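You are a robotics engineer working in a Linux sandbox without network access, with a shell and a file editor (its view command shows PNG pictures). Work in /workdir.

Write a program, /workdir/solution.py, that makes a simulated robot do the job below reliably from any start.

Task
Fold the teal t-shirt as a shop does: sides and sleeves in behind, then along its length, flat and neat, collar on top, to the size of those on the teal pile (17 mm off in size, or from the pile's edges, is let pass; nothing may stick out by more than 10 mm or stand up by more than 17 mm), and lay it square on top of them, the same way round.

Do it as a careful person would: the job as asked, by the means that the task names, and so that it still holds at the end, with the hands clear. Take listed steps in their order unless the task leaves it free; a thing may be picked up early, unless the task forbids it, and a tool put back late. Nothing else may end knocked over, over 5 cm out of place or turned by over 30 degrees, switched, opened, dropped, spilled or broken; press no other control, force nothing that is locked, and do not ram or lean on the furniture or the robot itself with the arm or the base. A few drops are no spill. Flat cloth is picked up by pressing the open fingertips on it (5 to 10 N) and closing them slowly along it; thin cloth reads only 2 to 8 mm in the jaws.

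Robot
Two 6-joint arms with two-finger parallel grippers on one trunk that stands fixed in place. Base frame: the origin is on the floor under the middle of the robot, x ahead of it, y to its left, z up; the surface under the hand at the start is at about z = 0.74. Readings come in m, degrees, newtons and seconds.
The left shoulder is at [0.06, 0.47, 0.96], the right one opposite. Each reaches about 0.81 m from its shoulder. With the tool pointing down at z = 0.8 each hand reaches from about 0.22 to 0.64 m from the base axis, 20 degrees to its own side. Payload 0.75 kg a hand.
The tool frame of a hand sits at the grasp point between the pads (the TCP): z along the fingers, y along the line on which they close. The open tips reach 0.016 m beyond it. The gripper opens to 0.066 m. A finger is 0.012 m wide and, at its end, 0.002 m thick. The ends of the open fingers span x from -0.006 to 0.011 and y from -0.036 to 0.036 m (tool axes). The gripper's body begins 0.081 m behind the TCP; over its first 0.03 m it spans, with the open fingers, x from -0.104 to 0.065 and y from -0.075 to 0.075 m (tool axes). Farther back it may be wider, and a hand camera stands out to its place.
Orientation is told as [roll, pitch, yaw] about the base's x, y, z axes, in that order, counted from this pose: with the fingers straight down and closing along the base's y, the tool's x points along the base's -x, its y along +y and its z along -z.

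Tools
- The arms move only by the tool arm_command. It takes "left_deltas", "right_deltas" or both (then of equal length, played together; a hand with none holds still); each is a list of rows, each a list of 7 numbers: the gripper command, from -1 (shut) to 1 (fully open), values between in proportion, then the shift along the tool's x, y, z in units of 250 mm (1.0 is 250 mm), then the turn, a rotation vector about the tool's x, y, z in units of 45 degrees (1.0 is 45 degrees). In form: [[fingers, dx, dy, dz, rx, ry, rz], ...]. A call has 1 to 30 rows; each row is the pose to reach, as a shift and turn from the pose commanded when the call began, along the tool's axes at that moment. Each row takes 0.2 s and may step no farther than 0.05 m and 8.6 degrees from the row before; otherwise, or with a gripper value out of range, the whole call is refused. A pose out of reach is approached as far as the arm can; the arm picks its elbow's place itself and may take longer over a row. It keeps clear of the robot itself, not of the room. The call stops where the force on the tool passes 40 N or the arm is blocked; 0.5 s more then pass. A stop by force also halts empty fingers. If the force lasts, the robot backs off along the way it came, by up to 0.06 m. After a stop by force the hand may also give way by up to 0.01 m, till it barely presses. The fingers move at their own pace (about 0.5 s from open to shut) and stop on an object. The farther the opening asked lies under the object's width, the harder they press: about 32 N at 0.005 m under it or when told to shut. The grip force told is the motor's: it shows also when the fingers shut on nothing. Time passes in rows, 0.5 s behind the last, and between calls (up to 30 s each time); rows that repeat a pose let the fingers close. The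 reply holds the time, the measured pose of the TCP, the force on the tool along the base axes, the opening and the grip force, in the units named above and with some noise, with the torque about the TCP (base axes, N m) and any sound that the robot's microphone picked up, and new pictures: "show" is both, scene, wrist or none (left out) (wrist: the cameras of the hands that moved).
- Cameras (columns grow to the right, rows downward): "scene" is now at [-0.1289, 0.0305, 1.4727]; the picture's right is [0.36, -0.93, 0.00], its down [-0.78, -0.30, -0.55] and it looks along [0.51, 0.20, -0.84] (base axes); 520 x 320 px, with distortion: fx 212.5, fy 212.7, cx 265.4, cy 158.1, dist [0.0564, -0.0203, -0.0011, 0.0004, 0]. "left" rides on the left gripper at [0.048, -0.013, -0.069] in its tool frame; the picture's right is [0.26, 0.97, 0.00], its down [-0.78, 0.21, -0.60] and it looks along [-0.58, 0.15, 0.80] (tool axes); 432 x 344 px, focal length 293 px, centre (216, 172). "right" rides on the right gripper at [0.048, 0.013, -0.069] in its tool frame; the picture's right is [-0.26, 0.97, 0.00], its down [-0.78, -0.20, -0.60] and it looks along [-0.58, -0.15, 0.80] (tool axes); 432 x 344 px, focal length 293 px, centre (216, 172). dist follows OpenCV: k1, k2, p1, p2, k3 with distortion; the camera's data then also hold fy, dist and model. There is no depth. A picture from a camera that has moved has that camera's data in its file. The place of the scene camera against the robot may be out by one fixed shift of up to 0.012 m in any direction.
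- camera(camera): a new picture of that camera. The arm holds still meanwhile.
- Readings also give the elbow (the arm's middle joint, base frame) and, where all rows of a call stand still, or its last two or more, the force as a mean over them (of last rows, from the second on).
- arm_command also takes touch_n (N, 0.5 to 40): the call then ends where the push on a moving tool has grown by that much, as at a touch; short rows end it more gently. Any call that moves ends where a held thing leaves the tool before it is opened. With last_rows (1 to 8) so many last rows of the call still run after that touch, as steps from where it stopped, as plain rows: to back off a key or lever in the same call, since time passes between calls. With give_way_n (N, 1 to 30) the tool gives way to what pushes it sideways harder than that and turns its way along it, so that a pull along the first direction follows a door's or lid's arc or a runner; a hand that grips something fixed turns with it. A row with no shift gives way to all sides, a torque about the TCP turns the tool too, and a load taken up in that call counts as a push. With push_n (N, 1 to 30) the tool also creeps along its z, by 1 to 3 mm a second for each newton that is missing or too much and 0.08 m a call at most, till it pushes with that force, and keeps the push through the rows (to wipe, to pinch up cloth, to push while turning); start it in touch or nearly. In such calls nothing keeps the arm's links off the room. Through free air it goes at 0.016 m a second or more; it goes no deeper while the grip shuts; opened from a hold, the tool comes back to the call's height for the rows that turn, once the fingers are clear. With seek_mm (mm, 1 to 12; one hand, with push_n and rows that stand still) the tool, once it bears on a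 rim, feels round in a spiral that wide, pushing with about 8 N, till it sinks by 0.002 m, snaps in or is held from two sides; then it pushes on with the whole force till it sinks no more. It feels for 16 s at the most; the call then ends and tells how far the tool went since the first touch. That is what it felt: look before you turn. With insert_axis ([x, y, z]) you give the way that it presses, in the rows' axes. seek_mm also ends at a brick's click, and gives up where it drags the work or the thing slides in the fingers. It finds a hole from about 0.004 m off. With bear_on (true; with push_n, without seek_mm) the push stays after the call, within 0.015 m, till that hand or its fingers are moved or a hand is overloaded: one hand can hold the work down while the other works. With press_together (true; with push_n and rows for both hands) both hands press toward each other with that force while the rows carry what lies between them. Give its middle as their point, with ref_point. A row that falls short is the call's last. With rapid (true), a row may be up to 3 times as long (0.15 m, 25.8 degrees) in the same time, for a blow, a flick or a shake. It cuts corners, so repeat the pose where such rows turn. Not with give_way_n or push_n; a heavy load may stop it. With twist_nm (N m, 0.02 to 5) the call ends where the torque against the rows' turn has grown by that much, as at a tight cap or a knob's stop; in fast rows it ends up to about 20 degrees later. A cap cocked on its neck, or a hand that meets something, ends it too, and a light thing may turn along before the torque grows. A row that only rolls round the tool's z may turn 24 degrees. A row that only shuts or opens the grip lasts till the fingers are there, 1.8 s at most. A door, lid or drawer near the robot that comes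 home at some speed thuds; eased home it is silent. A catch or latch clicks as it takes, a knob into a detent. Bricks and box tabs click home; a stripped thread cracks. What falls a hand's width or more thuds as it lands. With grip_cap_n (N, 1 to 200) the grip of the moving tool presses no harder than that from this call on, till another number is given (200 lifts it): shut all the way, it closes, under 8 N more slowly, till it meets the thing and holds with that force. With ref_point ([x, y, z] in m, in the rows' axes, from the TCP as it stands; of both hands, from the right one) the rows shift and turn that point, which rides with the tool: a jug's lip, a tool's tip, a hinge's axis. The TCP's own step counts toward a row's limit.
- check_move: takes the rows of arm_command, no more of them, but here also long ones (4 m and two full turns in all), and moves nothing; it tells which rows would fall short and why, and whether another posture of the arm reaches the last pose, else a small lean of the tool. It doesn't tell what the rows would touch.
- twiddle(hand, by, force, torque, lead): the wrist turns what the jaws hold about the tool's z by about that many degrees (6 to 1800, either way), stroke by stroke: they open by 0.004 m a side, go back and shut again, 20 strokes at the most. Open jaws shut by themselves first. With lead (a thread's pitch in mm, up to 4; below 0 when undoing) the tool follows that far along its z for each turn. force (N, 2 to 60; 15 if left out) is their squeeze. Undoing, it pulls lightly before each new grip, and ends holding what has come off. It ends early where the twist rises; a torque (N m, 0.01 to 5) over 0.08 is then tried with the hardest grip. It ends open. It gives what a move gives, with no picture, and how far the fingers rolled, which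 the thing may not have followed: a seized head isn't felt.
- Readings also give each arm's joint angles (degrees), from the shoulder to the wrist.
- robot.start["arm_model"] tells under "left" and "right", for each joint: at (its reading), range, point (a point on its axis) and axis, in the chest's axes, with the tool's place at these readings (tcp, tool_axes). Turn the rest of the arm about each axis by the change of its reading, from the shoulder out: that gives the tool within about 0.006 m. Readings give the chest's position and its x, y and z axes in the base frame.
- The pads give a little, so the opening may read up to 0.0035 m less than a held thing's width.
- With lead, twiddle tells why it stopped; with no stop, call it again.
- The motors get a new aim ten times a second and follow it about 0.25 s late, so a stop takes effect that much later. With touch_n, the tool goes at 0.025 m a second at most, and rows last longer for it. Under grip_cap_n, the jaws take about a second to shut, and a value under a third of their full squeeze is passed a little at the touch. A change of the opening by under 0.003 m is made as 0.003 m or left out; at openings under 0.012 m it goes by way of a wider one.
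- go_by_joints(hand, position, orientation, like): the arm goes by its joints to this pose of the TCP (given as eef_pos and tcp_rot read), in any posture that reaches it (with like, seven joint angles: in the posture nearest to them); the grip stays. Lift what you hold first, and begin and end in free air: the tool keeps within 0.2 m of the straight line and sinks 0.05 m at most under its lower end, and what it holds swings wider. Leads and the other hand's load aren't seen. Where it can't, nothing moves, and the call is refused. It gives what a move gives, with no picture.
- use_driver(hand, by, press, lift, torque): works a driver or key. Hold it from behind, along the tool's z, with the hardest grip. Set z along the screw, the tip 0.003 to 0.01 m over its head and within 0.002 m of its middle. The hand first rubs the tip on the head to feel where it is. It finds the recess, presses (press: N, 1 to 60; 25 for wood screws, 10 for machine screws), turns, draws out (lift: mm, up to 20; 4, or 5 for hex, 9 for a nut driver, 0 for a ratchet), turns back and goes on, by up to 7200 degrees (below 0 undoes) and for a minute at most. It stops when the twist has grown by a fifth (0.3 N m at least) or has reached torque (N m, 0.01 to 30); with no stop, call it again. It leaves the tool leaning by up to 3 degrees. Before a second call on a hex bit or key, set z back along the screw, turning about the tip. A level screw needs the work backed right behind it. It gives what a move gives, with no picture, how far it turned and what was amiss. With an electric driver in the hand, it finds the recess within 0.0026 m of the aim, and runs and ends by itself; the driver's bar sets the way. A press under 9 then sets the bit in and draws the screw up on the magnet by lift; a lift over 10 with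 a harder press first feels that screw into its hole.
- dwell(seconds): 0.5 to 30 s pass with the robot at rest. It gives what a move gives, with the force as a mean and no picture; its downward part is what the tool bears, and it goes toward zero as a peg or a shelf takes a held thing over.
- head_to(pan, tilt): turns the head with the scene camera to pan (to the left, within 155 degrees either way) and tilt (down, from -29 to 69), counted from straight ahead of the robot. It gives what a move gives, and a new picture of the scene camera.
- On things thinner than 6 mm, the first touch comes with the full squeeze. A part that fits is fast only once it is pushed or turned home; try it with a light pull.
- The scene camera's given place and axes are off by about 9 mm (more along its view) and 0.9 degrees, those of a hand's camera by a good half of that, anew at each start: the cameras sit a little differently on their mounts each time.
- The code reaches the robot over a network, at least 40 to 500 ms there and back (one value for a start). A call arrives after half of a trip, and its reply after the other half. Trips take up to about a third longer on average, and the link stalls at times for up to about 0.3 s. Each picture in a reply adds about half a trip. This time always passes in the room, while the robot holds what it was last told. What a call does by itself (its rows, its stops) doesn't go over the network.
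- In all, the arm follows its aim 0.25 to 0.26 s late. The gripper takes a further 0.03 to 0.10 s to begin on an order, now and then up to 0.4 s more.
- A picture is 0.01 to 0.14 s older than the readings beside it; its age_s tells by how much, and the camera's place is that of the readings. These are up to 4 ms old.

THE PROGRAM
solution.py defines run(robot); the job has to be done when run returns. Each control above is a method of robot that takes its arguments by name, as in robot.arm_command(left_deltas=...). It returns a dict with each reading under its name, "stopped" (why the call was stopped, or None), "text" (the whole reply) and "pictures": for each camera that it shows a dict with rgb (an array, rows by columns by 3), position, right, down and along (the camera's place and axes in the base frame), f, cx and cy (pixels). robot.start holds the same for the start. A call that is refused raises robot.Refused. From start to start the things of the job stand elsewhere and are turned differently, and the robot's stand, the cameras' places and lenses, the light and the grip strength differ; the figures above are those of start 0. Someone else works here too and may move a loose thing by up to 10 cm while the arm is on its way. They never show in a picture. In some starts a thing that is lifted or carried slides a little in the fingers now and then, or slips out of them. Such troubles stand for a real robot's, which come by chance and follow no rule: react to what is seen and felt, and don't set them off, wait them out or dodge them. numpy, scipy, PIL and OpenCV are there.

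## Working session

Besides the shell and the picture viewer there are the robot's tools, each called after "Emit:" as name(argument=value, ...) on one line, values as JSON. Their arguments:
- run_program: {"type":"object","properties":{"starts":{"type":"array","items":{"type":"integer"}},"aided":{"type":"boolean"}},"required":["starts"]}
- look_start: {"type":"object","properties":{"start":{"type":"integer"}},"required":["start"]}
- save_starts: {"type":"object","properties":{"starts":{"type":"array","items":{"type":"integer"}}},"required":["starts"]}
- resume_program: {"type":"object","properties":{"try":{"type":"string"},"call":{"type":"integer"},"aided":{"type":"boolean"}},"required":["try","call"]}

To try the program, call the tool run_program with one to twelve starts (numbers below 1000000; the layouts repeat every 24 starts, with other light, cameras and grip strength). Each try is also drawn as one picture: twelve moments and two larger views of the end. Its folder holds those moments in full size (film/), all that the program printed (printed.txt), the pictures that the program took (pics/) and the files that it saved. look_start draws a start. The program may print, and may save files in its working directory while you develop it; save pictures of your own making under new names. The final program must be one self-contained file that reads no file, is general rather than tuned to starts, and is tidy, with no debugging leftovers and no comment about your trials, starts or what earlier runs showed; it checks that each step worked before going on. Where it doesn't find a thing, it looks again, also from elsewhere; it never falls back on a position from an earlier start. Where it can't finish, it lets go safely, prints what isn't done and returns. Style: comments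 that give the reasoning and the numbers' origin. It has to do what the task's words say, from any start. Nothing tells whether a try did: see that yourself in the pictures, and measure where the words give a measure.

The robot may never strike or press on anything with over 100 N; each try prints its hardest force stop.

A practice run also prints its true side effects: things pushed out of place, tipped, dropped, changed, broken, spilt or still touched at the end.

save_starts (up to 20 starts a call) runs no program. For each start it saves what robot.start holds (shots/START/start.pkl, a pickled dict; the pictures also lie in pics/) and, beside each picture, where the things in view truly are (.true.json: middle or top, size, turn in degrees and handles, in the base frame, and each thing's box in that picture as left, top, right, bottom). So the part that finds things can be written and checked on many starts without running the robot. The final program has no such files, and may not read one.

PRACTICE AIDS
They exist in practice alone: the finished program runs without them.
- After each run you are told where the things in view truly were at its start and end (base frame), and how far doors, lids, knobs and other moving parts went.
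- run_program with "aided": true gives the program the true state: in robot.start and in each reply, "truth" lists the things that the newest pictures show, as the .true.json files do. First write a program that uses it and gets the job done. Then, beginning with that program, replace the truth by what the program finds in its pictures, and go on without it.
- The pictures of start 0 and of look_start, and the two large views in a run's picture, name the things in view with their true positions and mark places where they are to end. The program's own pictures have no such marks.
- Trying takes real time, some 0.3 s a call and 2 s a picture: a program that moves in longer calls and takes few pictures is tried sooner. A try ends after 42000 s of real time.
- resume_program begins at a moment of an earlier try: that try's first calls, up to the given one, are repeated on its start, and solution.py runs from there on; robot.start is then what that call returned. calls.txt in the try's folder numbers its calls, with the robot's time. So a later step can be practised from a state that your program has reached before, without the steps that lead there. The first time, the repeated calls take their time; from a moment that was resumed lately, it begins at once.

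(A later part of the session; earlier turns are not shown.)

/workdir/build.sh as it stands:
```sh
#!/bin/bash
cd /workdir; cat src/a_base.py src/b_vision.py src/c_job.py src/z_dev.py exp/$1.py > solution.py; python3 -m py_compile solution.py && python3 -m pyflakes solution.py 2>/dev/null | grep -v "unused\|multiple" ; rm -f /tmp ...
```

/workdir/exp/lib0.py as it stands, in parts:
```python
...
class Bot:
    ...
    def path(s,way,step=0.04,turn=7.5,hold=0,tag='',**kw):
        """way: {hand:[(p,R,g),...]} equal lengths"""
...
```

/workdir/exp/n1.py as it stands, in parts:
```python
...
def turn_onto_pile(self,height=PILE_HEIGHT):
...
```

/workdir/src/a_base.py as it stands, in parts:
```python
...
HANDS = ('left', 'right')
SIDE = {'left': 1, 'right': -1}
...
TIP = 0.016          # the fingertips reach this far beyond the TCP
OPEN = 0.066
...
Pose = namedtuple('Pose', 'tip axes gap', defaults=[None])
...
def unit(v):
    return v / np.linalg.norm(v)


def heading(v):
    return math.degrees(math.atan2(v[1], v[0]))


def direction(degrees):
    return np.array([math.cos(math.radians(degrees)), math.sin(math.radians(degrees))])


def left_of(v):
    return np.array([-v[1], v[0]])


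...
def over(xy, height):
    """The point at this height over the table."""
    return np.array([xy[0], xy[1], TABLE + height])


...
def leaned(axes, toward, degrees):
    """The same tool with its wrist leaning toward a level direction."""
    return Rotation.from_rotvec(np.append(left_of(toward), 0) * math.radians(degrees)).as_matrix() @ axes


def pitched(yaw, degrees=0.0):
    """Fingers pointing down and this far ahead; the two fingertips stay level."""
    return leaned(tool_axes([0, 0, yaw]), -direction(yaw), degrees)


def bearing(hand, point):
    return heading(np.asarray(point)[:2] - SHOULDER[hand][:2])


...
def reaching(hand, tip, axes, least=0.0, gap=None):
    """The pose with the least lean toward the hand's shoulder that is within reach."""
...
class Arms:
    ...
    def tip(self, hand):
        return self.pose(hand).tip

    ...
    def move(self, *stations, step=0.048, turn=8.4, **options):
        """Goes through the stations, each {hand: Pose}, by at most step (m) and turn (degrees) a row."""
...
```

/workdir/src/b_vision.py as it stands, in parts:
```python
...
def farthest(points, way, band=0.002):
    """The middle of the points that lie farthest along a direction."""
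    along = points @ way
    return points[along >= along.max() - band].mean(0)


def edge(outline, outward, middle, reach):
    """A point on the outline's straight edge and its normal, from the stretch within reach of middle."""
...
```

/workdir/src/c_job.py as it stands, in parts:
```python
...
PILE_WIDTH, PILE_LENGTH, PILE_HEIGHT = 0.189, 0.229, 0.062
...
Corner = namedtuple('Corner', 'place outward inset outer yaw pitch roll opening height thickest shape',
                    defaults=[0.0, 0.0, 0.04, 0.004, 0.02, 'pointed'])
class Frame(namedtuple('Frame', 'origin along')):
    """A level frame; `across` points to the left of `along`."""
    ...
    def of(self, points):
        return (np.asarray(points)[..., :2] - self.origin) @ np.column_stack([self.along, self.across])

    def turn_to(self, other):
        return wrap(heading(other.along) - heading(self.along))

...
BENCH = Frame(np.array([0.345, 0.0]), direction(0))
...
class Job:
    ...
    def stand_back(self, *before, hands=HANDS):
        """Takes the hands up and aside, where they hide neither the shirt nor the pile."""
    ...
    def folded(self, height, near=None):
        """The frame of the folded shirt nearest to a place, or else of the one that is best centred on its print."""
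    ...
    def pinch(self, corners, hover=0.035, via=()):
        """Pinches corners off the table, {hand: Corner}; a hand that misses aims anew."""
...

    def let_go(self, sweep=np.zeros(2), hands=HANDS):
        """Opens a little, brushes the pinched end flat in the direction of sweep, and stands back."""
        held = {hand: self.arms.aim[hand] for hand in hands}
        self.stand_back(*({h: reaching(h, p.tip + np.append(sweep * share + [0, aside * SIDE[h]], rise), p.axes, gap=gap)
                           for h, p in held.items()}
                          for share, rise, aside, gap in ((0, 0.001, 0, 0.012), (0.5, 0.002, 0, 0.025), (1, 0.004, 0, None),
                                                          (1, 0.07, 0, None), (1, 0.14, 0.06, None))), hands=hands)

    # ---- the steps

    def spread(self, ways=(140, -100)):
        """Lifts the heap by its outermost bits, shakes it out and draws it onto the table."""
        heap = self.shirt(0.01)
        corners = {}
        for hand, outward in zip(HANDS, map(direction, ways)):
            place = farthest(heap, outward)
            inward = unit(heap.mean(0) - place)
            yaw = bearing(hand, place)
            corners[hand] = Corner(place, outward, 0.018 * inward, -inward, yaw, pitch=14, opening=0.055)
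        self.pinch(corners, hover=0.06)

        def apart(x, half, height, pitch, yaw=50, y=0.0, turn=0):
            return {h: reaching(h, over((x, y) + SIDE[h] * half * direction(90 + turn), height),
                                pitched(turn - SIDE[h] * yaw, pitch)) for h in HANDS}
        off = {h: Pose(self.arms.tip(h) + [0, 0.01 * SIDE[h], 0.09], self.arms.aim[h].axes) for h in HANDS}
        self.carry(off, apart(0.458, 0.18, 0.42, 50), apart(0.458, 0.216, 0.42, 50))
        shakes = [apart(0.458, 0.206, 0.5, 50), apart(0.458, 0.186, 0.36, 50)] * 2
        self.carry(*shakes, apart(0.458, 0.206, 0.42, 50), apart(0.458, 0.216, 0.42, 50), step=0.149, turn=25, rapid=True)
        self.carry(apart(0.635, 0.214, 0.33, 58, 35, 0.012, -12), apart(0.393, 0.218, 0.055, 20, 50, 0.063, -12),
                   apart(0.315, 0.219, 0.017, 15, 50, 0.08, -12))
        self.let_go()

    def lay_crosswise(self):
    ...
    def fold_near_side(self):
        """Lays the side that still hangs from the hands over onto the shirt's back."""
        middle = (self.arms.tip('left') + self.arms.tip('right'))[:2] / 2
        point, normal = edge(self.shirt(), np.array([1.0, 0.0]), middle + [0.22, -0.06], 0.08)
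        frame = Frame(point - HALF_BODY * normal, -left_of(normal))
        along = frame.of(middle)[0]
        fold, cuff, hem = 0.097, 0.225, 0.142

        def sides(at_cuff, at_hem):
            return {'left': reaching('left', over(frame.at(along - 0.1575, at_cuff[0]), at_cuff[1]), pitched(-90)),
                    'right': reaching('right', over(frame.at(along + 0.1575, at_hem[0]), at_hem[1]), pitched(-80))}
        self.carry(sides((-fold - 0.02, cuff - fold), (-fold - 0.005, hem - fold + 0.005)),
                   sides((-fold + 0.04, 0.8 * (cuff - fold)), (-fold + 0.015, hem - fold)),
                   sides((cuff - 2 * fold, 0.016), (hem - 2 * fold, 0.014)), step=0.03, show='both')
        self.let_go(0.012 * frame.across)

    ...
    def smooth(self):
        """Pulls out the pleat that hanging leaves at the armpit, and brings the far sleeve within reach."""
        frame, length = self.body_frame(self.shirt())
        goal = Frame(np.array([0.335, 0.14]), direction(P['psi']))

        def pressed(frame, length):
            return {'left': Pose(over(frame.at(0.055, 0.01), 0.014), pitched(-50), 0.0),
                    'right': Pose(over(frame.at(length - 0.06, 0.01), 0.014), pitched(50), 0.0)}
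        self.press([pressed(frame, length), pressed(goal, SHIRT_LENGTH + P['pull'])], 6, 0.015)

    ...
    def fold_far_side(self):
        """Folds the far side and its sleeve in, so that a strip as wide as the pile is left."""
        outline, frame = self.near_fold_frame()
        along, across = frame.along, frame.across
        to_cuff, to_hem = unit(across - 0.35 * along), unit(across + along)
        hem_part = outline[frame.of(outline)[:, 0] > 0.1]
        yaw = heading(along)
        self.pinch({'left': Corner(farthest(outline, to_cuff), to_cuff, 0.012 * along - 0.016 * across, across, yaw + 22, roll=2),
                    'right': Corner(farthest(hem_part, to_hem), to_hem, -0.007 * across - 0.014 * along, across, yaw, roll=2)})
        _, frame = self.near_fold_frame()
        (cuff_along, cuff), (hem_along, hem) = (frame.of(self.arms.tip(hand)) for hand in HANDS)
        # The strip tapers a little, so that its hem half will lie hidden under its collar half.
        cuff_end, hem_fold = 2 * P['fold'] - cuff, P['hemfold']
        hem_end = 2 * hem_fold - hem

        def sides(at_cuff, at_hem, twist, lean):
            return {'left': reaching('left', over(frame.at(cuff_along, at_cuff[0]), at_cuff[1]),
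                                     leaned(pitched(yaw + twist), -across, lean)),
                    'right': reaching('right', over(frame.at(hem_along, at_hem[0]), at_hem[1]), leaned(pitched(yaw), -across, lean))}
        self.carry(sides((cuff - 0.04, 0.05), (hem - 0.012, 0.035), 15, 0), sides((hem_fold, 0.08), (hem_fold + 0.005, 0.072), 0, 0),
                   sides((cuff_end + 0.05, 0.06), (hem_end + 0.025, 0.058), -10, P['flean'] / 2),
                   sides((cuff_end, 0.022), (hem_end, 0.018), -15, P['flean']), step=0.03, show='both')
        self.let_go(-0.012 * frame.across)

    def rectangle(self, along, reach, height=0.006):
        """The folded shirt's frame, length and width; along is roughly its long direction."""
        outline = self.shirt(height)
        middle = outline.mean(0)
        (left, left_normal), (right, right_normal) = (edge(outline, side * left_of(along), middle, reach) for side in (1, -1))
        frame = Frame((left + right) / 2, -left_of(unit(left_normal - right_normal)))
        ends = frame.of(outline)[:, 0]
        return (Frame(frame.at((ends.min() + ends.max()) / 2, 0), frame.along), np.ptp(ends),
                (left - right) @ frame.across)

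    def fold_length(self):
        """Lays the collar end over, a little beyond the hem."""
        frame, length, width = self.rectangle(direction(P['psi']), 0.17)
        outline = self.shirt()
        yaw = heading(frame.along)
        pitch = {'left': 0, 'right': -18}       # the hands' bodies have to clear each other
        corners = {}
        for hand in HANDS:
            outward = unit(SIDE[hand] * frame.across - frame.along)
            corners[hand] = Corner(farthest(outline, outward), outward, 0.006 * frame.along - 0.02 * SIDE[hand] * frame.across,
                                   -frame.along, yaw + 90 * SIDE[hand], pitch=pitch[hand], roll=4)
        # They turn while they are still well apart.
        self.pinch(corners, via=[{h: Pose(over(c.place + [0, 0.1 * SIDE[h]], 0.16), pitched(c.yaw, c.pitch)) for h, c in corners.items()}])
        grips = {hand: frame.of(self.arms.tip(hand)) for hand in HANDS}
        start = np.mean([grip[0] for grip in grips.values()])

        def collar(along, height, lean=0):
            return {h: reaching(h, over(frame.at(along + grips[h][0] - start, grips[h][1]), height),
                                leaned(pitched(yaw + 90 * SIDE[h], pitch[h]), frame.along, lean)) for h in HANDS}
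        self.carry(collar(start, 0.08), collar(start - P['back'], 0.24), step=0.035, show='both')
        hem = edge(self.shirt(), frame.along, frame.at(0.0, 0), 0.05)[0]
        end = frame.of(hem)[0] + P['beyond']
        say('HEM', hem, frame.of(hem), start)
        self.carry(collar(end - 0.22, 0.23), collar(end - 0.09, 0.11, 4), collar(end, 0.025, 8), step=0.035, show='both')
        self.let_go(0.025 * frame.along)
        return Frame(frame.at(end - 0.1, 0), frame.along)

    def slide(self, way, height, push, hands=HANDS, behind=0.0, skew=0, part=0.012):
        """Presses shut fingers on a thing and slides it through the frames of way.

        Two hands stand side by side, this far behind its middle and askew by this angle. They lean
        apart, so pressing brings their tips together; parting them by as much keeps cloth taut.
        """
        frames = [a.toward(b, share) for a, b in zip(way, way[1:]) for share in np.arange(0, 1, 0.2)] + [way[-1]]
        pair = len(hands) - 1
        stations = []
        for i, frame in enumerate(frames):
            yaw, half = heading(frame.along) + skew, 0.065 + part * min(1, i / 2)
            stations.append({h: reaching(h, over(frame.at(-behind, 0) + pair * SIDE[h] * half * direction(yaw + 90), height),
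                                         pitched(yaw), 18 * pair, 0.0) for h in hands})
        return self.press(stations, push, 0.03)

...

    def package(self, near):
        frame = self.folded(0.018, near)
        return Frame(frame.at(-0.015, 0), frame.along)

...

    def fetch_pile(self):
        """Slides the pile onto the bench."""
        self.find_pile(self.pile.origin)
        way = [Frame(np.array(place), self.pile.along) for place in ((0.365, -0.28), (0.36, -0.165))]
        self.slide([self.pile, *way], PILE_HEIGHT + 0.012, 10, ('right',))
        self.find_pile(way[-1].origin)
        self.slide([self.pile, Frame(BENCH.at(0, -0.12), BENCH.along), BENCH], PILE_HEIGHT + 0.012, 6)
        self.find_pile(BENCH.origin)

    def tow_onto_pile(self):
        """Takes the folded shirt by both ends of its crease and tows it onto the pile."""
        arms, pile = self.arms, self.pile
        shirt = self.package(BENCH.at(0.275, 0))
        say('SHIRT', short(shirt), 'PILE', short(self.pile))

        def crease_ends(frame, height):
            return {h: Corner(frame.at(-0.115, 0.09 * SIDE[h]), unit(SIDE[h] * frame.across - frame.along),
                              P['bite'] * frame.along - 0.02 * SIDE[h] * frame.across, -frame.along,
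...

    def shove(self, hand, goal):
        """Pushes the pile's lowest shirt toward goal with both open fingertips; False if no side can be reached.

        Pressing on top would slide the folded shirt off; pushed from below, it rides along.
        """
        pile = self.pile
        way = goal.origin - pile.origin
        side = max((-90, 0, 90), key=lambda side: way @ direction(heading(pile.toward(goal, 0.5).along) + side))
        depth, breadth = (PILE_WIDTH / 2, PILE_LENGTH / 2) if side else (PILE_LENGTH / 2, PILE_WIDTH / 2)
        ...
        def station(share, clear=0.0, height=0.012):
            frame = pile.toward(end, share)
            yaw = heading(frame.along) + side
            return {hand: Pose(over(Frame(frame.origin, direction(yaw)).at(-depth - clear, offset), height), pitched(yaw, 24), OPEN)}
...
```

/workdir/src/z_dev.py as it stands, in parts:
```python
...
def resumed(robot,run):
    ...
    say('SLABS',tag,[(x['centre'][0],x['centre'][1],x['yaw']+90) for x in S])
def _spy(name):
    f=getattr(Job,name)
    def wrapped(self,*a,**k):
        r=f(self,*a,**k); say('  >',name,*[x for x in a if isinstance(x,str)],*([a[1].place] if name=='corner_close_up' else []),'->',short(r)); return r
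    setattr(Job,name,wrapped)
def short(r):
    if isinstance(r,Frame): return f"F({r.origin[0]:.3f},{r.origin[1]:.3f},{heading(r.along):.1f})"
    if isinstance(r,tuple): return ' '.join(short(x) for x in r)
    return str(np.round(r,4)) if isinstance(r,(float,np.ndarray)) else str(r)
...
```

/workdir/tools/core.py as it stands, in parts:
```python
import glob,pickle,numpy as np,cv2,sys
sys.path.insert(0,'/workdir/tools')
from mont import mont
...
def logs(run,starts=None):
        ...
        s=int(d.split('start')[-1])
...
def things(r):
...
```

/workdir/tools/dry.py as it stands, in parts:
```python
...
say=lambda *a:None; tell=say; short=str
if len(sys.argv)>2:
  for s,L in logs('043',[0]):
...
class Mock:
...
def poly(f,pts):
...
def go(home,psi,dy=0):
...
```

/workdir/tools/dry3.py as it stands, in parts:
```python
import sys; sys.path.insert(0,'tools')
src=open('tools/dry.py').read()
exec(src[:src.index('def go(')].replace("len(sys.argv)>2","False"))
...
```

View /workdir/v/a.png

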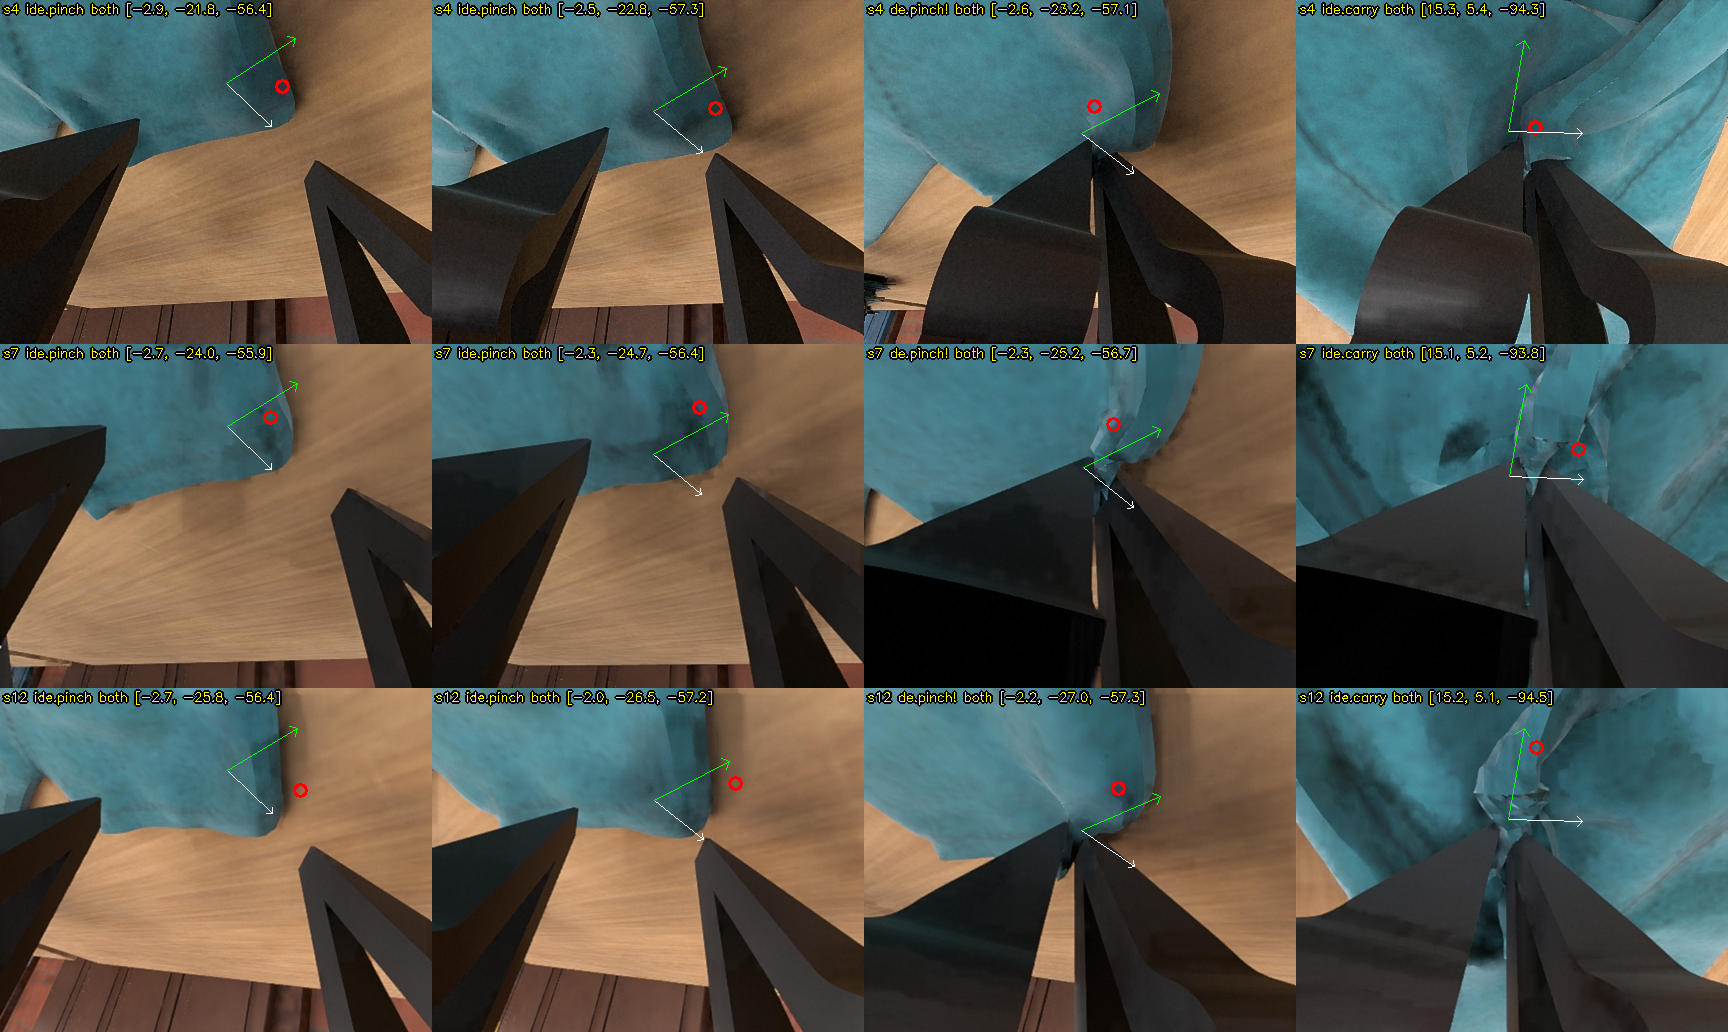

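```bash
cd /workdir && cp -r src src_old44 && python3 - <<'EOF'
s=open('src/c_job.py').read()
# let_go with a sweep for each hand
a=s.index("    def let_go("); b=s.index("    # ---- the steps")
s=s[:a]+'''    def against_trail(self, station):
        """The station, aimed beyond by as much as the soft joints now trail their aim."""
        return {h: reaching(h, p.tip - 0.9 * (self.arms.tip(h) - self.arms.aim[h].tip), p.axes, gap=p.gap)
                for h, p in station.items()}

    def let_go(self, *sweeps):
        """Opens a little, brushes each hand's pinched end flat by its sweep, and stands back."""
        held = [(hand, self.arms.aim[hand], sweep) for hand, sweep in zip(HANDS, sweeps)]
        self.stand_back(*({h: reaching(h, p.tip + np.append(sweep * share + [0, aside * SIDE[h]], rise), p.axes, gap=gap)
                           for h, p, sweep in held}
                          for share, rise, aside, gap in ((0, 0.001, 0, 0.012), (0.5, 0.002, 0, 0.025), (1, 0.004, 0, None),
                                                          (1, 0.07, 0, None), (1, 0.14, 0.06, None))))

'''+s[b:]
s=s.replace("        self.let_go()\n","        self.let_go(np.zeros(2), np.zeros(2))\n")
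s=s.replace("self.let_go(0.012 * frame.across)","self.let_go(0.012 * frame.across, 0.012 * frame.across)")
s=s.replace("goal = Frame(np.array([0.335, 0.14]), direction(P['psi']))","goal = Frame(np.array([0.352, 0.345]), direction(-90))")
s=s.replace("""        self.pinch({'left': Corner(farthest(outline, to_cuff), to_cuff, 0.012 * along - 0.016 * across, across, yaw + 22, roll=2),""",
"""        self.pinch({'left': Corner(farthest(outline, to_cuff), to_cuff, -P['fcuff'] * to_cuff, to_cuff, yaw + 20, roll=3,
                                   opening=0.034, thickest=0.0045),""")
a=s.index("        self.carry(sides((cuff - 0.04, 0.05)"); b=s.index("    def rectangle(")
s=s[:a]+'''        self.carry(sides((cuff - 0.04, 0.055), (hem - 0.012, 0.035), 15, 0), sides((hem_fold, 0.11), (hem_fold + 0.005, 0.072), 0, 0),
                   sides((cuff_end + 0.06, 0.08), (hem_end + 0.025, 0.058), -10, P['flean'] / 2), step=0.035)
        self.carry(self.against_trail(sides((cuff_end, P['fhigh']), (hem_end, 0.015), -15, P['flean'])), step=0.03, show='both')
        self.let_go(-P['fsweep'] * unit(across + 0.3 * along), -0.02 * across)

'''+s[b:]
a=s.index("    def fold_length("); b=s.index("    def slide(")
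s=s[:a]+'''    def fold_length(self):
        """Lays the hem half over the sleeves, so that they stay in when the shirt is turned over."""
        outline = self.shirt()
        frame, length, width = self.rectangle(direction(-90), 0.17)
        # The left hand reaches only the near corner, and only aslant; pitched, it also clears the right one.
        yaw = {hand: heading(frame.along) + 90 - 35 * SIDE[hand] for hand in HANDS}
        corners = {}
        for hand, pitch in zip(HANDS, (26, 0)):
            aside = -SIDE[hand] * frame.across
            corners[hand] = Corner(farthest(outline, unit(frame.along + aside)), unit(frame.along + aside),
                                   -P['bite'] * frame.along - P['lat'] * aside, direction(yaw[hand] - 90), yaw[hand], pitch, roll=2)
        self.pinch(corners, via=[{h: Pose(over(c.place + [0, 0.1 * SIDE[h]], 0.16), pitched(c.yaw, c.pitch)) for h, c in corners.items()}])
        left, right = (frame.of(self.arms.tip(hand)) for hand in HANDS)
        start, (askew, half) = (left + right) / 2, (right - left) / 2
        say('GRIPS', left, right, length, width)

        def hem(frame, along, height, slope, lean):
            """The grip that is nearer the hem's edge leads in the cloth's own direction, or the strip would hang askew."""
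            ahead, up = askew * direction(slope)
            return {h: reaching(h, over(frame.at(along - SIDE[h] * ahead, -SIDE[h] * (half + 0.003)), height - SIDE[h] * up),
                                leaned(pitched(yaw[h], pitch), -SIDE[h] * frame.along, turn))
                    for h, pitch, turn in zip(HANDS, (P['lpitch'], 0), lean)}
        # The hands share too little room for the whole fold, so they first draw the strip toward them.
        frame = Frame(frame.at(*start), frame.along)
        self.carry(hem(frame, 0.02, 0.1, 50, (25, 12)), step=0.035)
        self.carry(self.against_trail(hem(frame, P['back'], 0.225, 75, (42, 12))), step=0.035, show='both')
        outline = self.shirt()
        tips = frame.at(frame.of(outline)[:, 0].min(), 0)
        sides = [edge(outline, side * frame.across, tips + 0.085 * frame.along, 0.045)[0] for side in (1, -1)]
        middle = (sides[0] + sides[1]) / 2
        along = unit((self.arms.tip('left') + self.arms.tip('right'))[:2] / 2 - middle)
        collar = Frame(middle - 0.085 * along, along)
        say('COLLAR', short(collar), np.linalg.norm(sides[0] - sides[1]), [collar.of(self.arms.tip(h)) for h in HANDS])
        self.carry(hem(collar, P['short'] + 0.17, 0.22, 90, (36, 12)), hem(collar, P['short'] + 0.05, 0.095, 120, (26, 12)), step=0.04, show='both')
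        self.carry(self.against_trail(hem(collar, P['short'], 0.032, 170, (22, 14))), step=0.03, show='both')
        say('END', [collar.of(self.arms.tip(h)) for h in HANDS], [self.arms.tip(h)[2] for h in HANDS])
        self.let_go(-P['sweep'] * along, -P['sweep'] * along)

'''+s[b:]
a=s.index("    def package("); b=s.index("    def fetch_pile(")
s=s[:a]+'''    def packet(self, along):
        return self.rectangle(along, 0.08, 0.015)

    def stage(self):
        """Turns the folded shirt's collar end toward the robot and slides it out beyond the bench."""
        turned, goal = (Frame(BENCH.at(ahead, 0), BENCH.along) for ahead in (0.135, 0.275))
        self.slide([self.packet(direction(-90))[0], turned], 0.03, 4, behind=0.0, skew=40)
        self.slide([self.packet(direction(5))[0], goal], 0.03, 4, behind=0.02, part=0.006)

'''+s[b:]
a=s.index("    def tow_onto_pile("); b=s.index("    def shove(")
s=s[:a]+'''    def turn_onto_pile(self, base=PILE_HEIGHT):
        """Takes the folded shirt by both shoulders, hem and all, and lays it face up on the pile."""
        arms, pile = self.arms, self.pile if base else BENCH
        shirt, length, _ = self.packet(BENCH.along)

        def holding(frame, half, height, lean=0):
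            return {h: reaching(h, over(frame.at(0, half * SIDE[h]), height),
                                leaned(pitched(heading(frame.along) + 90 * SIDE[h], -16), frame.along, lean)) for h in HANDS}
        goal = Frame(pile.at(PILE_LENGTH / 2, 0), pile.along)
        corners = {h: Corner(shirt.at(-length / 2, 0.09 * SIDE[h]), unit(SIDE[h] * shirt.across - shirt.along),
                             P['cbite'] * shirt.along - P['clat'] * SIDE[h] * shirt.across, -shirt.along, heading(shirt.along) + 90 * SIDE[h],
                             pitch=-14, roll=4, opening=P['copen'], height=0.008, shape='rounded') for h in HANDS}
        end = Frame(shirt.at(-0.09, 0), shirt.along)
        self.pinch(corners, hover=0.075, via=[holding(end, 0.12, 0.22), holding(end, 0.075, 0.14)])
        left, right = (arms.tip(hand)[:2] for hand in HANDS)
        start, half = Frame((left + right) / 2, -left_of(unit(left - right))), np.linalg.norm(left - right) / 2

        def at(along, height, lean=0):
            return holding(Frame(goal.at(along, 0), goal.along), half + 0.003, base + height, lean)
        self.carry(holding(start, half, 0.08), at(0.0, 0.16), step=0.04, show='both')
        self.carry(at(-0.12, 0.21), at(-0.25, 0.215), at(-0.19, 0.16, 5), at(-0.115, 0.09, 12), show='both')
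        self.carry(self.against_trail(at(-P['cend'], 0.028, P['clean'])), step=0.025, show='both')
        self.let_go(P['csweep'] * goal.along, P['csweep'] * goal.along)
        if base:
            top = self.folded(PILE_HEIGHT + 0.018, pile.origin)
            self.laid = Frame(top.of(pile.origin), direction(top.turn_to(pile)))

'''+s[b:]
open('src/c_job.py','w').write(s)
s=open('src/z_dev.py').read()
s=s.replace("def _spy(name):","""def scan(j,place,height=0.02,back=True):
    axes = pitched(bearing('right', place) - 150, -37)
    camera = axes @ np.array([0.048, 0.013, -0.069 - TIP]); side=np.append(axes[:2,1],0)
    for k in (-1,1):
        st={'right': Pose(over(place, height + 0.33) - camera+0.04*k*side+0.03*np.append(unit(axes[:2,0]),0)*-1, axes, OPEN)}
        j.arms.move(st,st,st,show='wrist')
    if back: j.stand_back()
def _spy(name):""")
open('src/z_dev.py','w').write(s)
EOF
cat > exp/n2.py <<'EOF'
P=dict(span=0.315,span2=0.315,cuff=0.006,pull=0.025,fold=0.0895,hemfold=0.072,flean=16,fcuff=0.006,fhigh=0.022,fsweep=0.035,bite=0.010,lat=0.014,lpitch=5,back=0.075,short=0.06,sweep=0.03,cbite=0.033,clat=0.024,copen=0.06,cend=0.058,clean=20,csweep=0.06)
def job(robot):
    j,s,t=resumed(robot,'044'); say('variant',s,P)
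    j.stand_back()
    j.smooth(); j.fold_far_side(); scan(j,np.array([0.35,0.15]))
    j.fold_length(); scan(j,np.array([0.35,-0.03]))
    j.stage(); j.turn_onto_pile(0); scan(j,BENCH.origin)
EOF
cat > tools/dry4.py <<'EOF'
import sys; sys.path.insert(0,'tools')
src=open('tools/dry.py').read()
exec(src[:src.index('def go(')].replace("len(sys.argv)>2","False"))
M=Mock(); M.v=True
j=Job(M); j.pile=j.home=BENCH; j.stand_back(); j.corner_close_up=lambda h,c:c.place
out=[None]; j.shirt=lambda *a:out[0]; j.folded=lambda *a:BENCH
HALF=[(0,0.05),(0.03,0.16),(0.095,0.245),(0.17,0.2),(0.15,0.1625),(0.44,0.1625),(0.44,-0.095),(0.02,-0.095),(0,-0.05)]
STRIP=[(0,0.05),(0.02,0.09),(0.44,0.075),(0.44,-0.095),(0.02,-0.095),(0,-0.05)]
PKG=[(0,0.05),(0.02,0.09),(0.225,0.09),(0.225,-0.095),(0.02,-0.095),(0,-0.05)]
out[0]=poly(Frame(np.array([0.4,0.17]),direction(-88)),HALF); j.smooth()
out[0]=poly(Frame(np.array([0.352,0.335]),direction(-90)),HALF); j.fold_far_side()
out[0]=poly(Frame(np.array([0.352,0.33]),direction(-90)),STRIP)
carry=j.carry
def c2(*a,**k): carry(*a,**k); out[0]=poly(Frame(np.array([0.352,0.085]),direction(-90)),PKG)
j.carry=c2; j.fold_length(); j.carry=carry
def slide(way,*a,**k):
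    out[0]=poly(Frame(way[-1].at(-0.112,0),way[-1].along),PKG); return Job.slide(j,way,*a,**k)
j.slide=slide; j.stage(); j.turn_onto_pile()
for t,w in M.worst.items(): print(f'{t:50s}',{k:round(float(v),3) for k,v in w.items()})
EOF
V='fold_length.(c2)' python3 tools/dry4.py n2; grep "^\[" runs/044_start7/log.txt | sed -n 22,36p | cut -c1-80;  grep "^\[" runs/044_start4/log.txt | sed -n 24,30p | cut -c1-80
```

```text
ength.c2.carry l [ 0.266 -0.111  0.81 ] z[ 0.17 -0.39] [ 40. -37.] r [ 0.414 -0.113  0.81 ] z[-0.    0.15] [55.  4.] 0.0
ength.c2.carry l [ 0.264 -0.145  0.902] z[ 0.06 -0.59] [ 40. -26.] r [ 0.415 -0.147  0.902] z[0.   0.21] [63. -0.] 0.0
ength.c2.carry l [ 0.264 -0.172  0.965] z[ 0.06 -0.7 ] [ 39. -24.] r [ 0.414 -0.175  0.965] z[0.   0.21] [72. -1.] 0.01
ength.c2.carry l [ 0.267 -0.115  0.935] z[ 0.04 -0.6 ] [ 41. -22.] r [ 0.417 -0.124  0.935] z[0.01 0.21] [69.  4.] 0.0
ength.c2.carry l [ 0.27  -0.067  0.885] z[ 0.04 -0.54] [ 35. -16.] r [ 0.42  -0.077  0.885] z[0.01 0.21] [65.  7.] 0.0
ength.c2.carry l [ 0.273 -0.019  0.835] z[ 0.04 -0.48] [ 29. -10.] r [ 0.423 -0.029  0.835] z[0.01 0.21] [63. 11.] 0.0
ength.c2.carry l [0.275 0.014 0.793] z[ 0.05 -0.44] [24. -4.] r [0.425 0.005 0.793] z[0.01 0.23] [61. 12.] 0.0
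stand_back                                         {'slack': 0.031, 'j7': 55.676, 'bend': 81.649, 'gap': 0.233, 'near': 0.241, 'low': 0.37}
smooth.press                                       {'slack': 0.022, 'j7': 19.204, 'bend': 36.348, 'gap': 0.152, 'near': 0.256, 'low': 0.086}
smooth.press.stand_back                            {'slack': 0.026, 'j7': 23.41, 'bend': 44.105, 'gap': 0.177, 'near': 0.241, 'low': 0.131}
fold_far_side.pinch                                {'slack': 0.003, 'j7': 129.056, 'bend': 63.675, 'gap': 0.177, 'near': 0.259, 'low': 0.083}
fold_far_side.carry                                {'slack': 0.006, 'j7': 165.834, 'bend': 23.28, 'gap': 0.16, 'near': 0.327, 'low': 0.084}
fold_far_side.let_go.stand_back                    {'slack': 0.032, 'j7': 168.68, 'bend': 22.979, 'gap': 0.163, 'near': 0.235, 'low': 0.085}
fold_length.pinch                                  {'slack': 0.015, 'j7': 56.403, 'bend': 43.52, 'gap': 0.02, 'near': 0.244, 'low': 0.047}
fold_length.c2.carry                               {'slack': 0.01, 'j7': 47.346, 'bend': 21.622, 'gap': 0.0, 'near': 0.461, 'low': 0.078}
fold_length.let_go.stand_back                      {'slack': 0.005, 'j7': 23.41, 'bend': 20.366, 'gap': 0.0, 'near': 0.241, 'low': 0.079}
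stage.slide.slide.press                            {'slack': 0.004, 'j7': 109.112, 'bend': 24.966, 'gap': 0.014, 'near': 0.246, 'low': 0.075}
stage.slide.slide.press.stand_back                 {'slack': 0.008, 'j7': 87.967, 'bend': 42.719, 'gap': 0.038, 'near': 0.241, 'low': 0.12}
turn_onto_pile.pinch                               {'slack': 0.007, 'j7': 124.762, 'bend': 49.037, 'gap': 0.076, 'near': 0.26, 'low': 0.048}
turn_onto_pile.carry                               {'slack': 0.005, 'j7': 154.547, 'bend': 60.729, 'gap': 0.064, 'near': 0.425, 'low': 0.097}
turn_onto_pile.let_go.stand_back                   {'slack': 0.01, 'j7': 128.892, 'bend': 75.845, 'gap': 0.07, 'near': 0.241, 'low': 0.14}
[22] job.lay_crosswise.carry both t=61.0 real=540  
[23] job.lay_crosswise.carry both t=63.0 real=556  
[24] job.lay_crosswise.carry both t=66.6 real=591  
[25] job.fold_near_side.carry both t=69.4 real=623  
[26] job.fold_near_side.let_go.stand_back both t=74.2 real=644  
[27] job.smooth.press both t=77.3 real=646  
[28] job.smooth.press! both t=81.9 real=700  
[29] job.smooth.press.stand_back both t=85.0 real=715  
[30] job.fold_far_side.pinch both t=88.4 real=717  
[31] job.fold_far_side.pinch both t=89.8 real=718  
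[32] job.fold_far_side.pinch both t=90.7 real=725  
[33] job.fold_far_side.pinch! both t=94.3 real=762  
[34] job.fold_far_side.carry both t=97.4 real=801  
[35] job.fold_far_side.let_go.stand_back both t=101.9 real=823  
[36] job.fold_length.pinch both t=106.8 real=826  
[24] job.lay_crosswise.carry both t=67.9 real=608  
[25] job.fold_near_side.carry both t=70.8 real=639  
[26] job.fold_near_side.let_go.stand_back both t=75.7 real=664  
[27] job.smooth.press both t=78.8 real=666  
[28] job.smooth.press! both t=83.5 real=709  
[29] job.smooth.press.stand_back both t=86.6 real=725  
[30] job.fold_far_side.pinch both t=90.1 real=727  
```

```bash
cd /workdir && ls && ls exp tools runs | head -150 && wc -l src/*.py && cat build.sh
```

```text
__pycache__
build.sh
exp
log.txt
pics
runs
shots
solution.py
src
src_old44
start0
tools
v
exp:
c1.py
c2.py
e1.py
e2.py
e3.py
e4.py
e5.py
e6.py
e7.py
e8.py
e9.py
f1.py
f2.py
f3.py
f4.py
g1.py
g2.py
h1.py
h2.py
h3.py
h4.py
k1.py
k2.py
k3.py
lib0.py
lib1.py
lib2.py
m1.py
n1.py
n2.py
params.txt
t1.py
t2.py
t3.py

runs:
002_start1
003_start0
004_start0
004_start1
004_start2
004_start3
004_start5
004_start6
005_start0
005_start1
005_start2
005_start3
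005_start5
005_start6
005_start7
005_start8
006_start0
006_start1
006_start2
006_start9
007_start0
007_start1
007_start10
007_start11
007_start2
007_start3
007_start4
007_start5
007_start6
007_start7
007_start8
007_start9
008_start0
008_start1
008_start10
008_start11
008_start2
008_start3
008_start4
008_start5
008_start6
008_start7
008_start8
008_start9
009_start0
009_start1
009_start10
009_start11
009_start2
009_start3
009_start4
009_start5
009_start6
009_start7
009_start8
009_start9
010_start0
010_start1
010_start10
010_start11
010_start2
010_start3
010_start4
010_start5
010_start6
010_start7
010_start8
010_start9
011_start0
011_start1
011_start10
011_start11
011_start2
011_start3
011_start4
011_start5
011_start6
011_start7
011_start8
011_start9
012_start2
013_start2
014_start2
015_start2
016_start2
017_start2
018_start2
019_start2
020_start2
021_start0
021_start1
021_start11
021_start14
021_start2
021_start3
021_start4
021_start5
021_start7
021_start8
022_start11
023_start0
023_start1
023_start11
023_start14
023_start2
023_start3
023_start4
023_start5
023_start6
023_start7
023_start8
023_start9
024_start0
  198 src/a_base.py
  155 src/b_vision.py
  511 src/c_job.py
   79 src/z_dev.py
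  943 total
#!/bin/bash
cd /workdir; cat src/a_base.py src/b_vision.py src/c_job.py src/z_dev.py exp/$1.py > solution.py; python3 -m py_compile solution.py && python3 -m pyflakes solution.py 2>/dev/null | grep -v "unused\|multiple" ; rm -f /tmp/variant_$1_*
```

```bash
cd /workdir && cat src/a_base.py
```

```text
"""Folds the teal t-shirt and lays it on the teal pile."""
import math
from collections import namedtuple

import cv2
import numpy as np
from scipy.optimize import least_squares
from scipy.spatial.transform import Rotation
from scipy.stats import siegelslopes

HANDS = ('left', 'right')
SIDE = {'left': 1, 'right': -1}
SHOULDER = {hand: np.array([0.06, 0.47 * SIDE[hand], 0.96]) for hand in HANDS}
TABLE = 0.74
TIP = 0.016          # the fingertips reach this far beyond the TCP
OPEN = 0.066
UP = np.array([0.0, 0.0, 1.0])

# Where a hand is to be: its fingertips, its tool axes and its opening (None keeps it).
Pose = namedtuple('Pose', 'tip axes gap', defaults=[None])


class Trouble(Exception):
    """A step did not work."""


# ---------------------------------------------------------------- geometry

def unit(v):
    return v / np.linalg.norm(v)


def heading(v):
    return math.degrees(math.atan2(v[1], v[0]))


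def direction(degrees):
    return np.array([math.cos(math.radians(degrees)), math.sin(math.radians(degrees))])


def left_of(v):
    return np.array([-v[1], v[0]])


def wrap(degrees):
    return (degrees + 180) % 360 - 180


def over(xy, height):
    """The point at this height over the table."""
    return np.array([xy[0], xy[1], TABLE + height])


def tool_axes(roll_pitch_yaw):
    return Rotation.from_euler('xyz', roll_pitch_yaw, degrees=True).as_matrix() @ np.diag([-1.0, 1.0, -1.0])


def leaned(axes, toward, degrees):
    """The same tool with its wrist leaning toward a level direction."""
    return Rotation.from_rotvec(np.append(left_of(toward), 0) * math.radians(degrees)).as_matrix() @ axes


def pitched(yaw, degrees=0.0):
    """Fingers pointing down and this far ahead; the two fingertips stay level."""
    return leaned(tool_axes([0, 0, yaw]), -direction(yaw), degrees)


def bearing(hand, point):
    return heading(np.asarray(point)[:2] - SHOULDER[hand][:2])


def posture(hand, tip, axes):
    """The span from shoulder to wrist (m), the shoulder's dip, the wrist's bend and the last joint's twist.

    From the arm model: the wrist lies 0.2 m behind the TCP, the upper arm is 0.306 m long and
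    cranked by 11.3 degrees, and the forearm is 0.3 m long.
    """
    wrist = tip - (0.2 + TIP) * axes[:, 2] - SHOULDER[hand]
    span = np.linalg.norm(wrist)
    dip = math.acos(wrist[2] / span) - math.acos(min(1.0, (0.3058 ** 2 + span ** 2 - 0.3 ** 2) / (2 * 0.3058 * span)))
    forearm = unit(wrist - 0.3058 * np.append(math.sin(dip) * unit(wrist[:2]), math.cos(dip)))
    hinge = np.cross(forearm, axes[:, 2])
    return (span, math.degrees(dip) - 11.3, math.degrees(math.acos(np.clip(forearm @ axes[:, 2], -1, 1))),
            math.degrees(math.atan2(hinge @ axes[:, 0], hinge @ axes[:, 1])))


def twist(hand, pose):
    return posture(hand, pose.tip, pose.axes)[3]


def slack(hand, tip, axes):
    """How far a pose is inside the arm's reach (m; a degree at a joint counts as a millimetre).

    The shoulder dips by 70 degrees and the wrist bends by 126; 3 degrees of each are kept in hand.
    """
    span, dip, bend, _ = posture(hand, tip, axes)
    return min(0.6 - span, 0.001 * (67 - dip), 0.001 * (123 - bend))


def reaching(hand, tip, axes, least=0.0, gap=None):
    """The pose with the least lean toward the hand's shoulder that is within reach."""
    tip = np.asarray(tip, float)
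    back = -direction(bearing(hand, tip))
    # Of the poses that reach, max takes the first.
    return max((Pose(tip, leaned(axes, back, lean), gap) for lean in np.arange(least, 80, 2.0)),
               key=lambda pose: min(slack(hand, tip, pose.axes), 0.004))


def level(hand, tip, yaw, least=0.0):
    """Tool axes that reach with the least pitch, so that both fingertips touch down together."""
    sign = 1 if abs(wrap(bearing(hand, tip) - yaw)) <= 90 else -1
    # Pressing aims some 15 mm beyond the table; of the pitches that reach there, max takes the first.
    return max((pitched(yaw, sign * pitch) for pitch in np.arange(least, 52, 2.0)),
               key=lambda axes: min(slack(hand, tip + 0.015 * axes[:, 2], axes), 0.002))


# ---------------------------------------------------------------- motion

class Arms:
    """Moves the hands along lines between poses and keeps the newest readings."""

    def __init__(self, robot):
        self.robot = robot
        self.reading = robot.start
        self.aim = {hand: self.pose(hand)._replace(gap=OPEN) for hand in HANDS}

    def pose(self, hand):
        axes = tool_axes(self.reading[hand + '_tcp_rot'])
        return Pose(np.array(self.reading[hand + '_eef_pos']) + TIP * axes[:, 2], axes)

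    def tip(self, hand):
        return self.pose(hand).tip

    def holds(self, hand):
        """Shut on nothing the jaws read 0; cloth reads from 1 mm, a big wad still under 20 mm."""
        return 0.0008 < self.reading[hand + '_finger_gap'] < 0.02

    def move(self, *stations, step=0.048, turn=8.4, **options):
        """Goes through the stations, each {hand: Pose}, by at most step (m) and turn (degrees) a row."""
        hands = list(stations[0])
        rows = {hand: [self.aim[hand]] for hand in hands}
        for station in stations:
            legs = {hand: self._leg(hand, rows[hand][-1], station[hand]) for hand in hands}
            count = max(1, *(math.ceil(max(length / step, angle / turn)) for length, angle, _ in legs.values()))
            for hand in hands:
                rows[hand] += [legs[hand][2](i / count) for i in range(1, count + 1)]
        show = options.pop('show', 'none')
        total = len(rows[hands[0]]) - 1
        # A call takes 30 rows; the fast turns of free moves are kept under half a turn a call.
        most = 30 if 'push_n' in options else 21
        for first in range(0, total, most):
            last = min(first + most, total)
            deltas = {hand + '_deltas': [self._row(rows[hand][first], pose) for pose in rows[hand][first + 1:last + 1]]
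                      for hand in hands}
            self.reading = self.robot.arm_command(**deltas, **options, show=show if last == total else 'none')
            cut_short = self.reading['stopped'] or 'out of reach' in self.reading['text']
            for hand in hands:
                self.aim[hand] = rows[hand][last]
                if cut_short or 'push_n' in options:
                    # Such a call ends elsewhere than its rows say, and the next one counts from there.
                    self.aim[hand] = self.pose(hand)._replace(gap=self.aim[hand].gap)
            if cut_short:
                return False
        return True

    def free(self, hand, pose):
        """Gets a hand that was stopped back to a pose in free air: up and open first, then by its joints."""
        stuck = self.pose(hand)
        self.move({hand: Pose(stuck.tip - 0.03 * stuck.axes[:, 2] + 0.08 * UP, stuck.axes, OPEN)})
        angles = Rotation.from_matrix(pose.axes @ np.diag([-1.0, 1.0, -1.0])).as_euler('xyz', degrees=True)
        self.reading = self.robot.go_by_joints(hand=hand, position=(pose.tip - TIP * pose.axes[:, 2]).tolist(),
                                               orientation=angles.tolist(), like=[0, 0, 0, 90, 0, 60, 0])
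        self.aim[hand] = pose
        if self.reading['stopped']:
            raise Trouble('a hand is stuck')

    @staticmethod
    def _leg(hand, start, end):
        """Length, turn and course of the straight way of the TCP between two poses."""
        begin = start.tip - TIP * start.axes[:, 2]
        shift = end.tip - TIP * end.axes[:, 2] - begin
        spin = Rotation.from_matrix(start.axes.T @ end.axes).as_rotvec()
        turn = twist(hand, start) - twist(hand, end) + bearing(hand, end.tip) - bearing(hand, start.tip)
        if abs(turn) > 120 and turn * (start.axes @ spin)[2] < 0:
            spin *= 1 - 2 * math.pi / np.linalg.norm(spin)      # the short way round would pass the joint's end
        opening = 0.0 if end.gap is None else end.gap - start.gap

        def at(share):
            axes = start.axes @ Rotation.from_rotvec(spin * share).as_matrix()
            return Pose(begin + shift * share + TIP * axes[:, 2], axes, start.gap + opening * share)
        return np.linalg.norm(shift), math.degrees(np.linalg.norm(spin)), at

    @staticmethod
    def _row(origin, pose):
        shift = origin.axes.T @ (pose.tip - origin.tip - TIP * (pose.axes - origin.axes)[:, 2])
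        spin = Rotation.from_matrix(origin.axes.T @ pose.axes).as_rotvec(degrees=True)
        return [float(v) for v in (np.clip(2 * pose.gap / OPEN - 1, -1, 1), *(shift / 0.25), *(spin / 45))]
```

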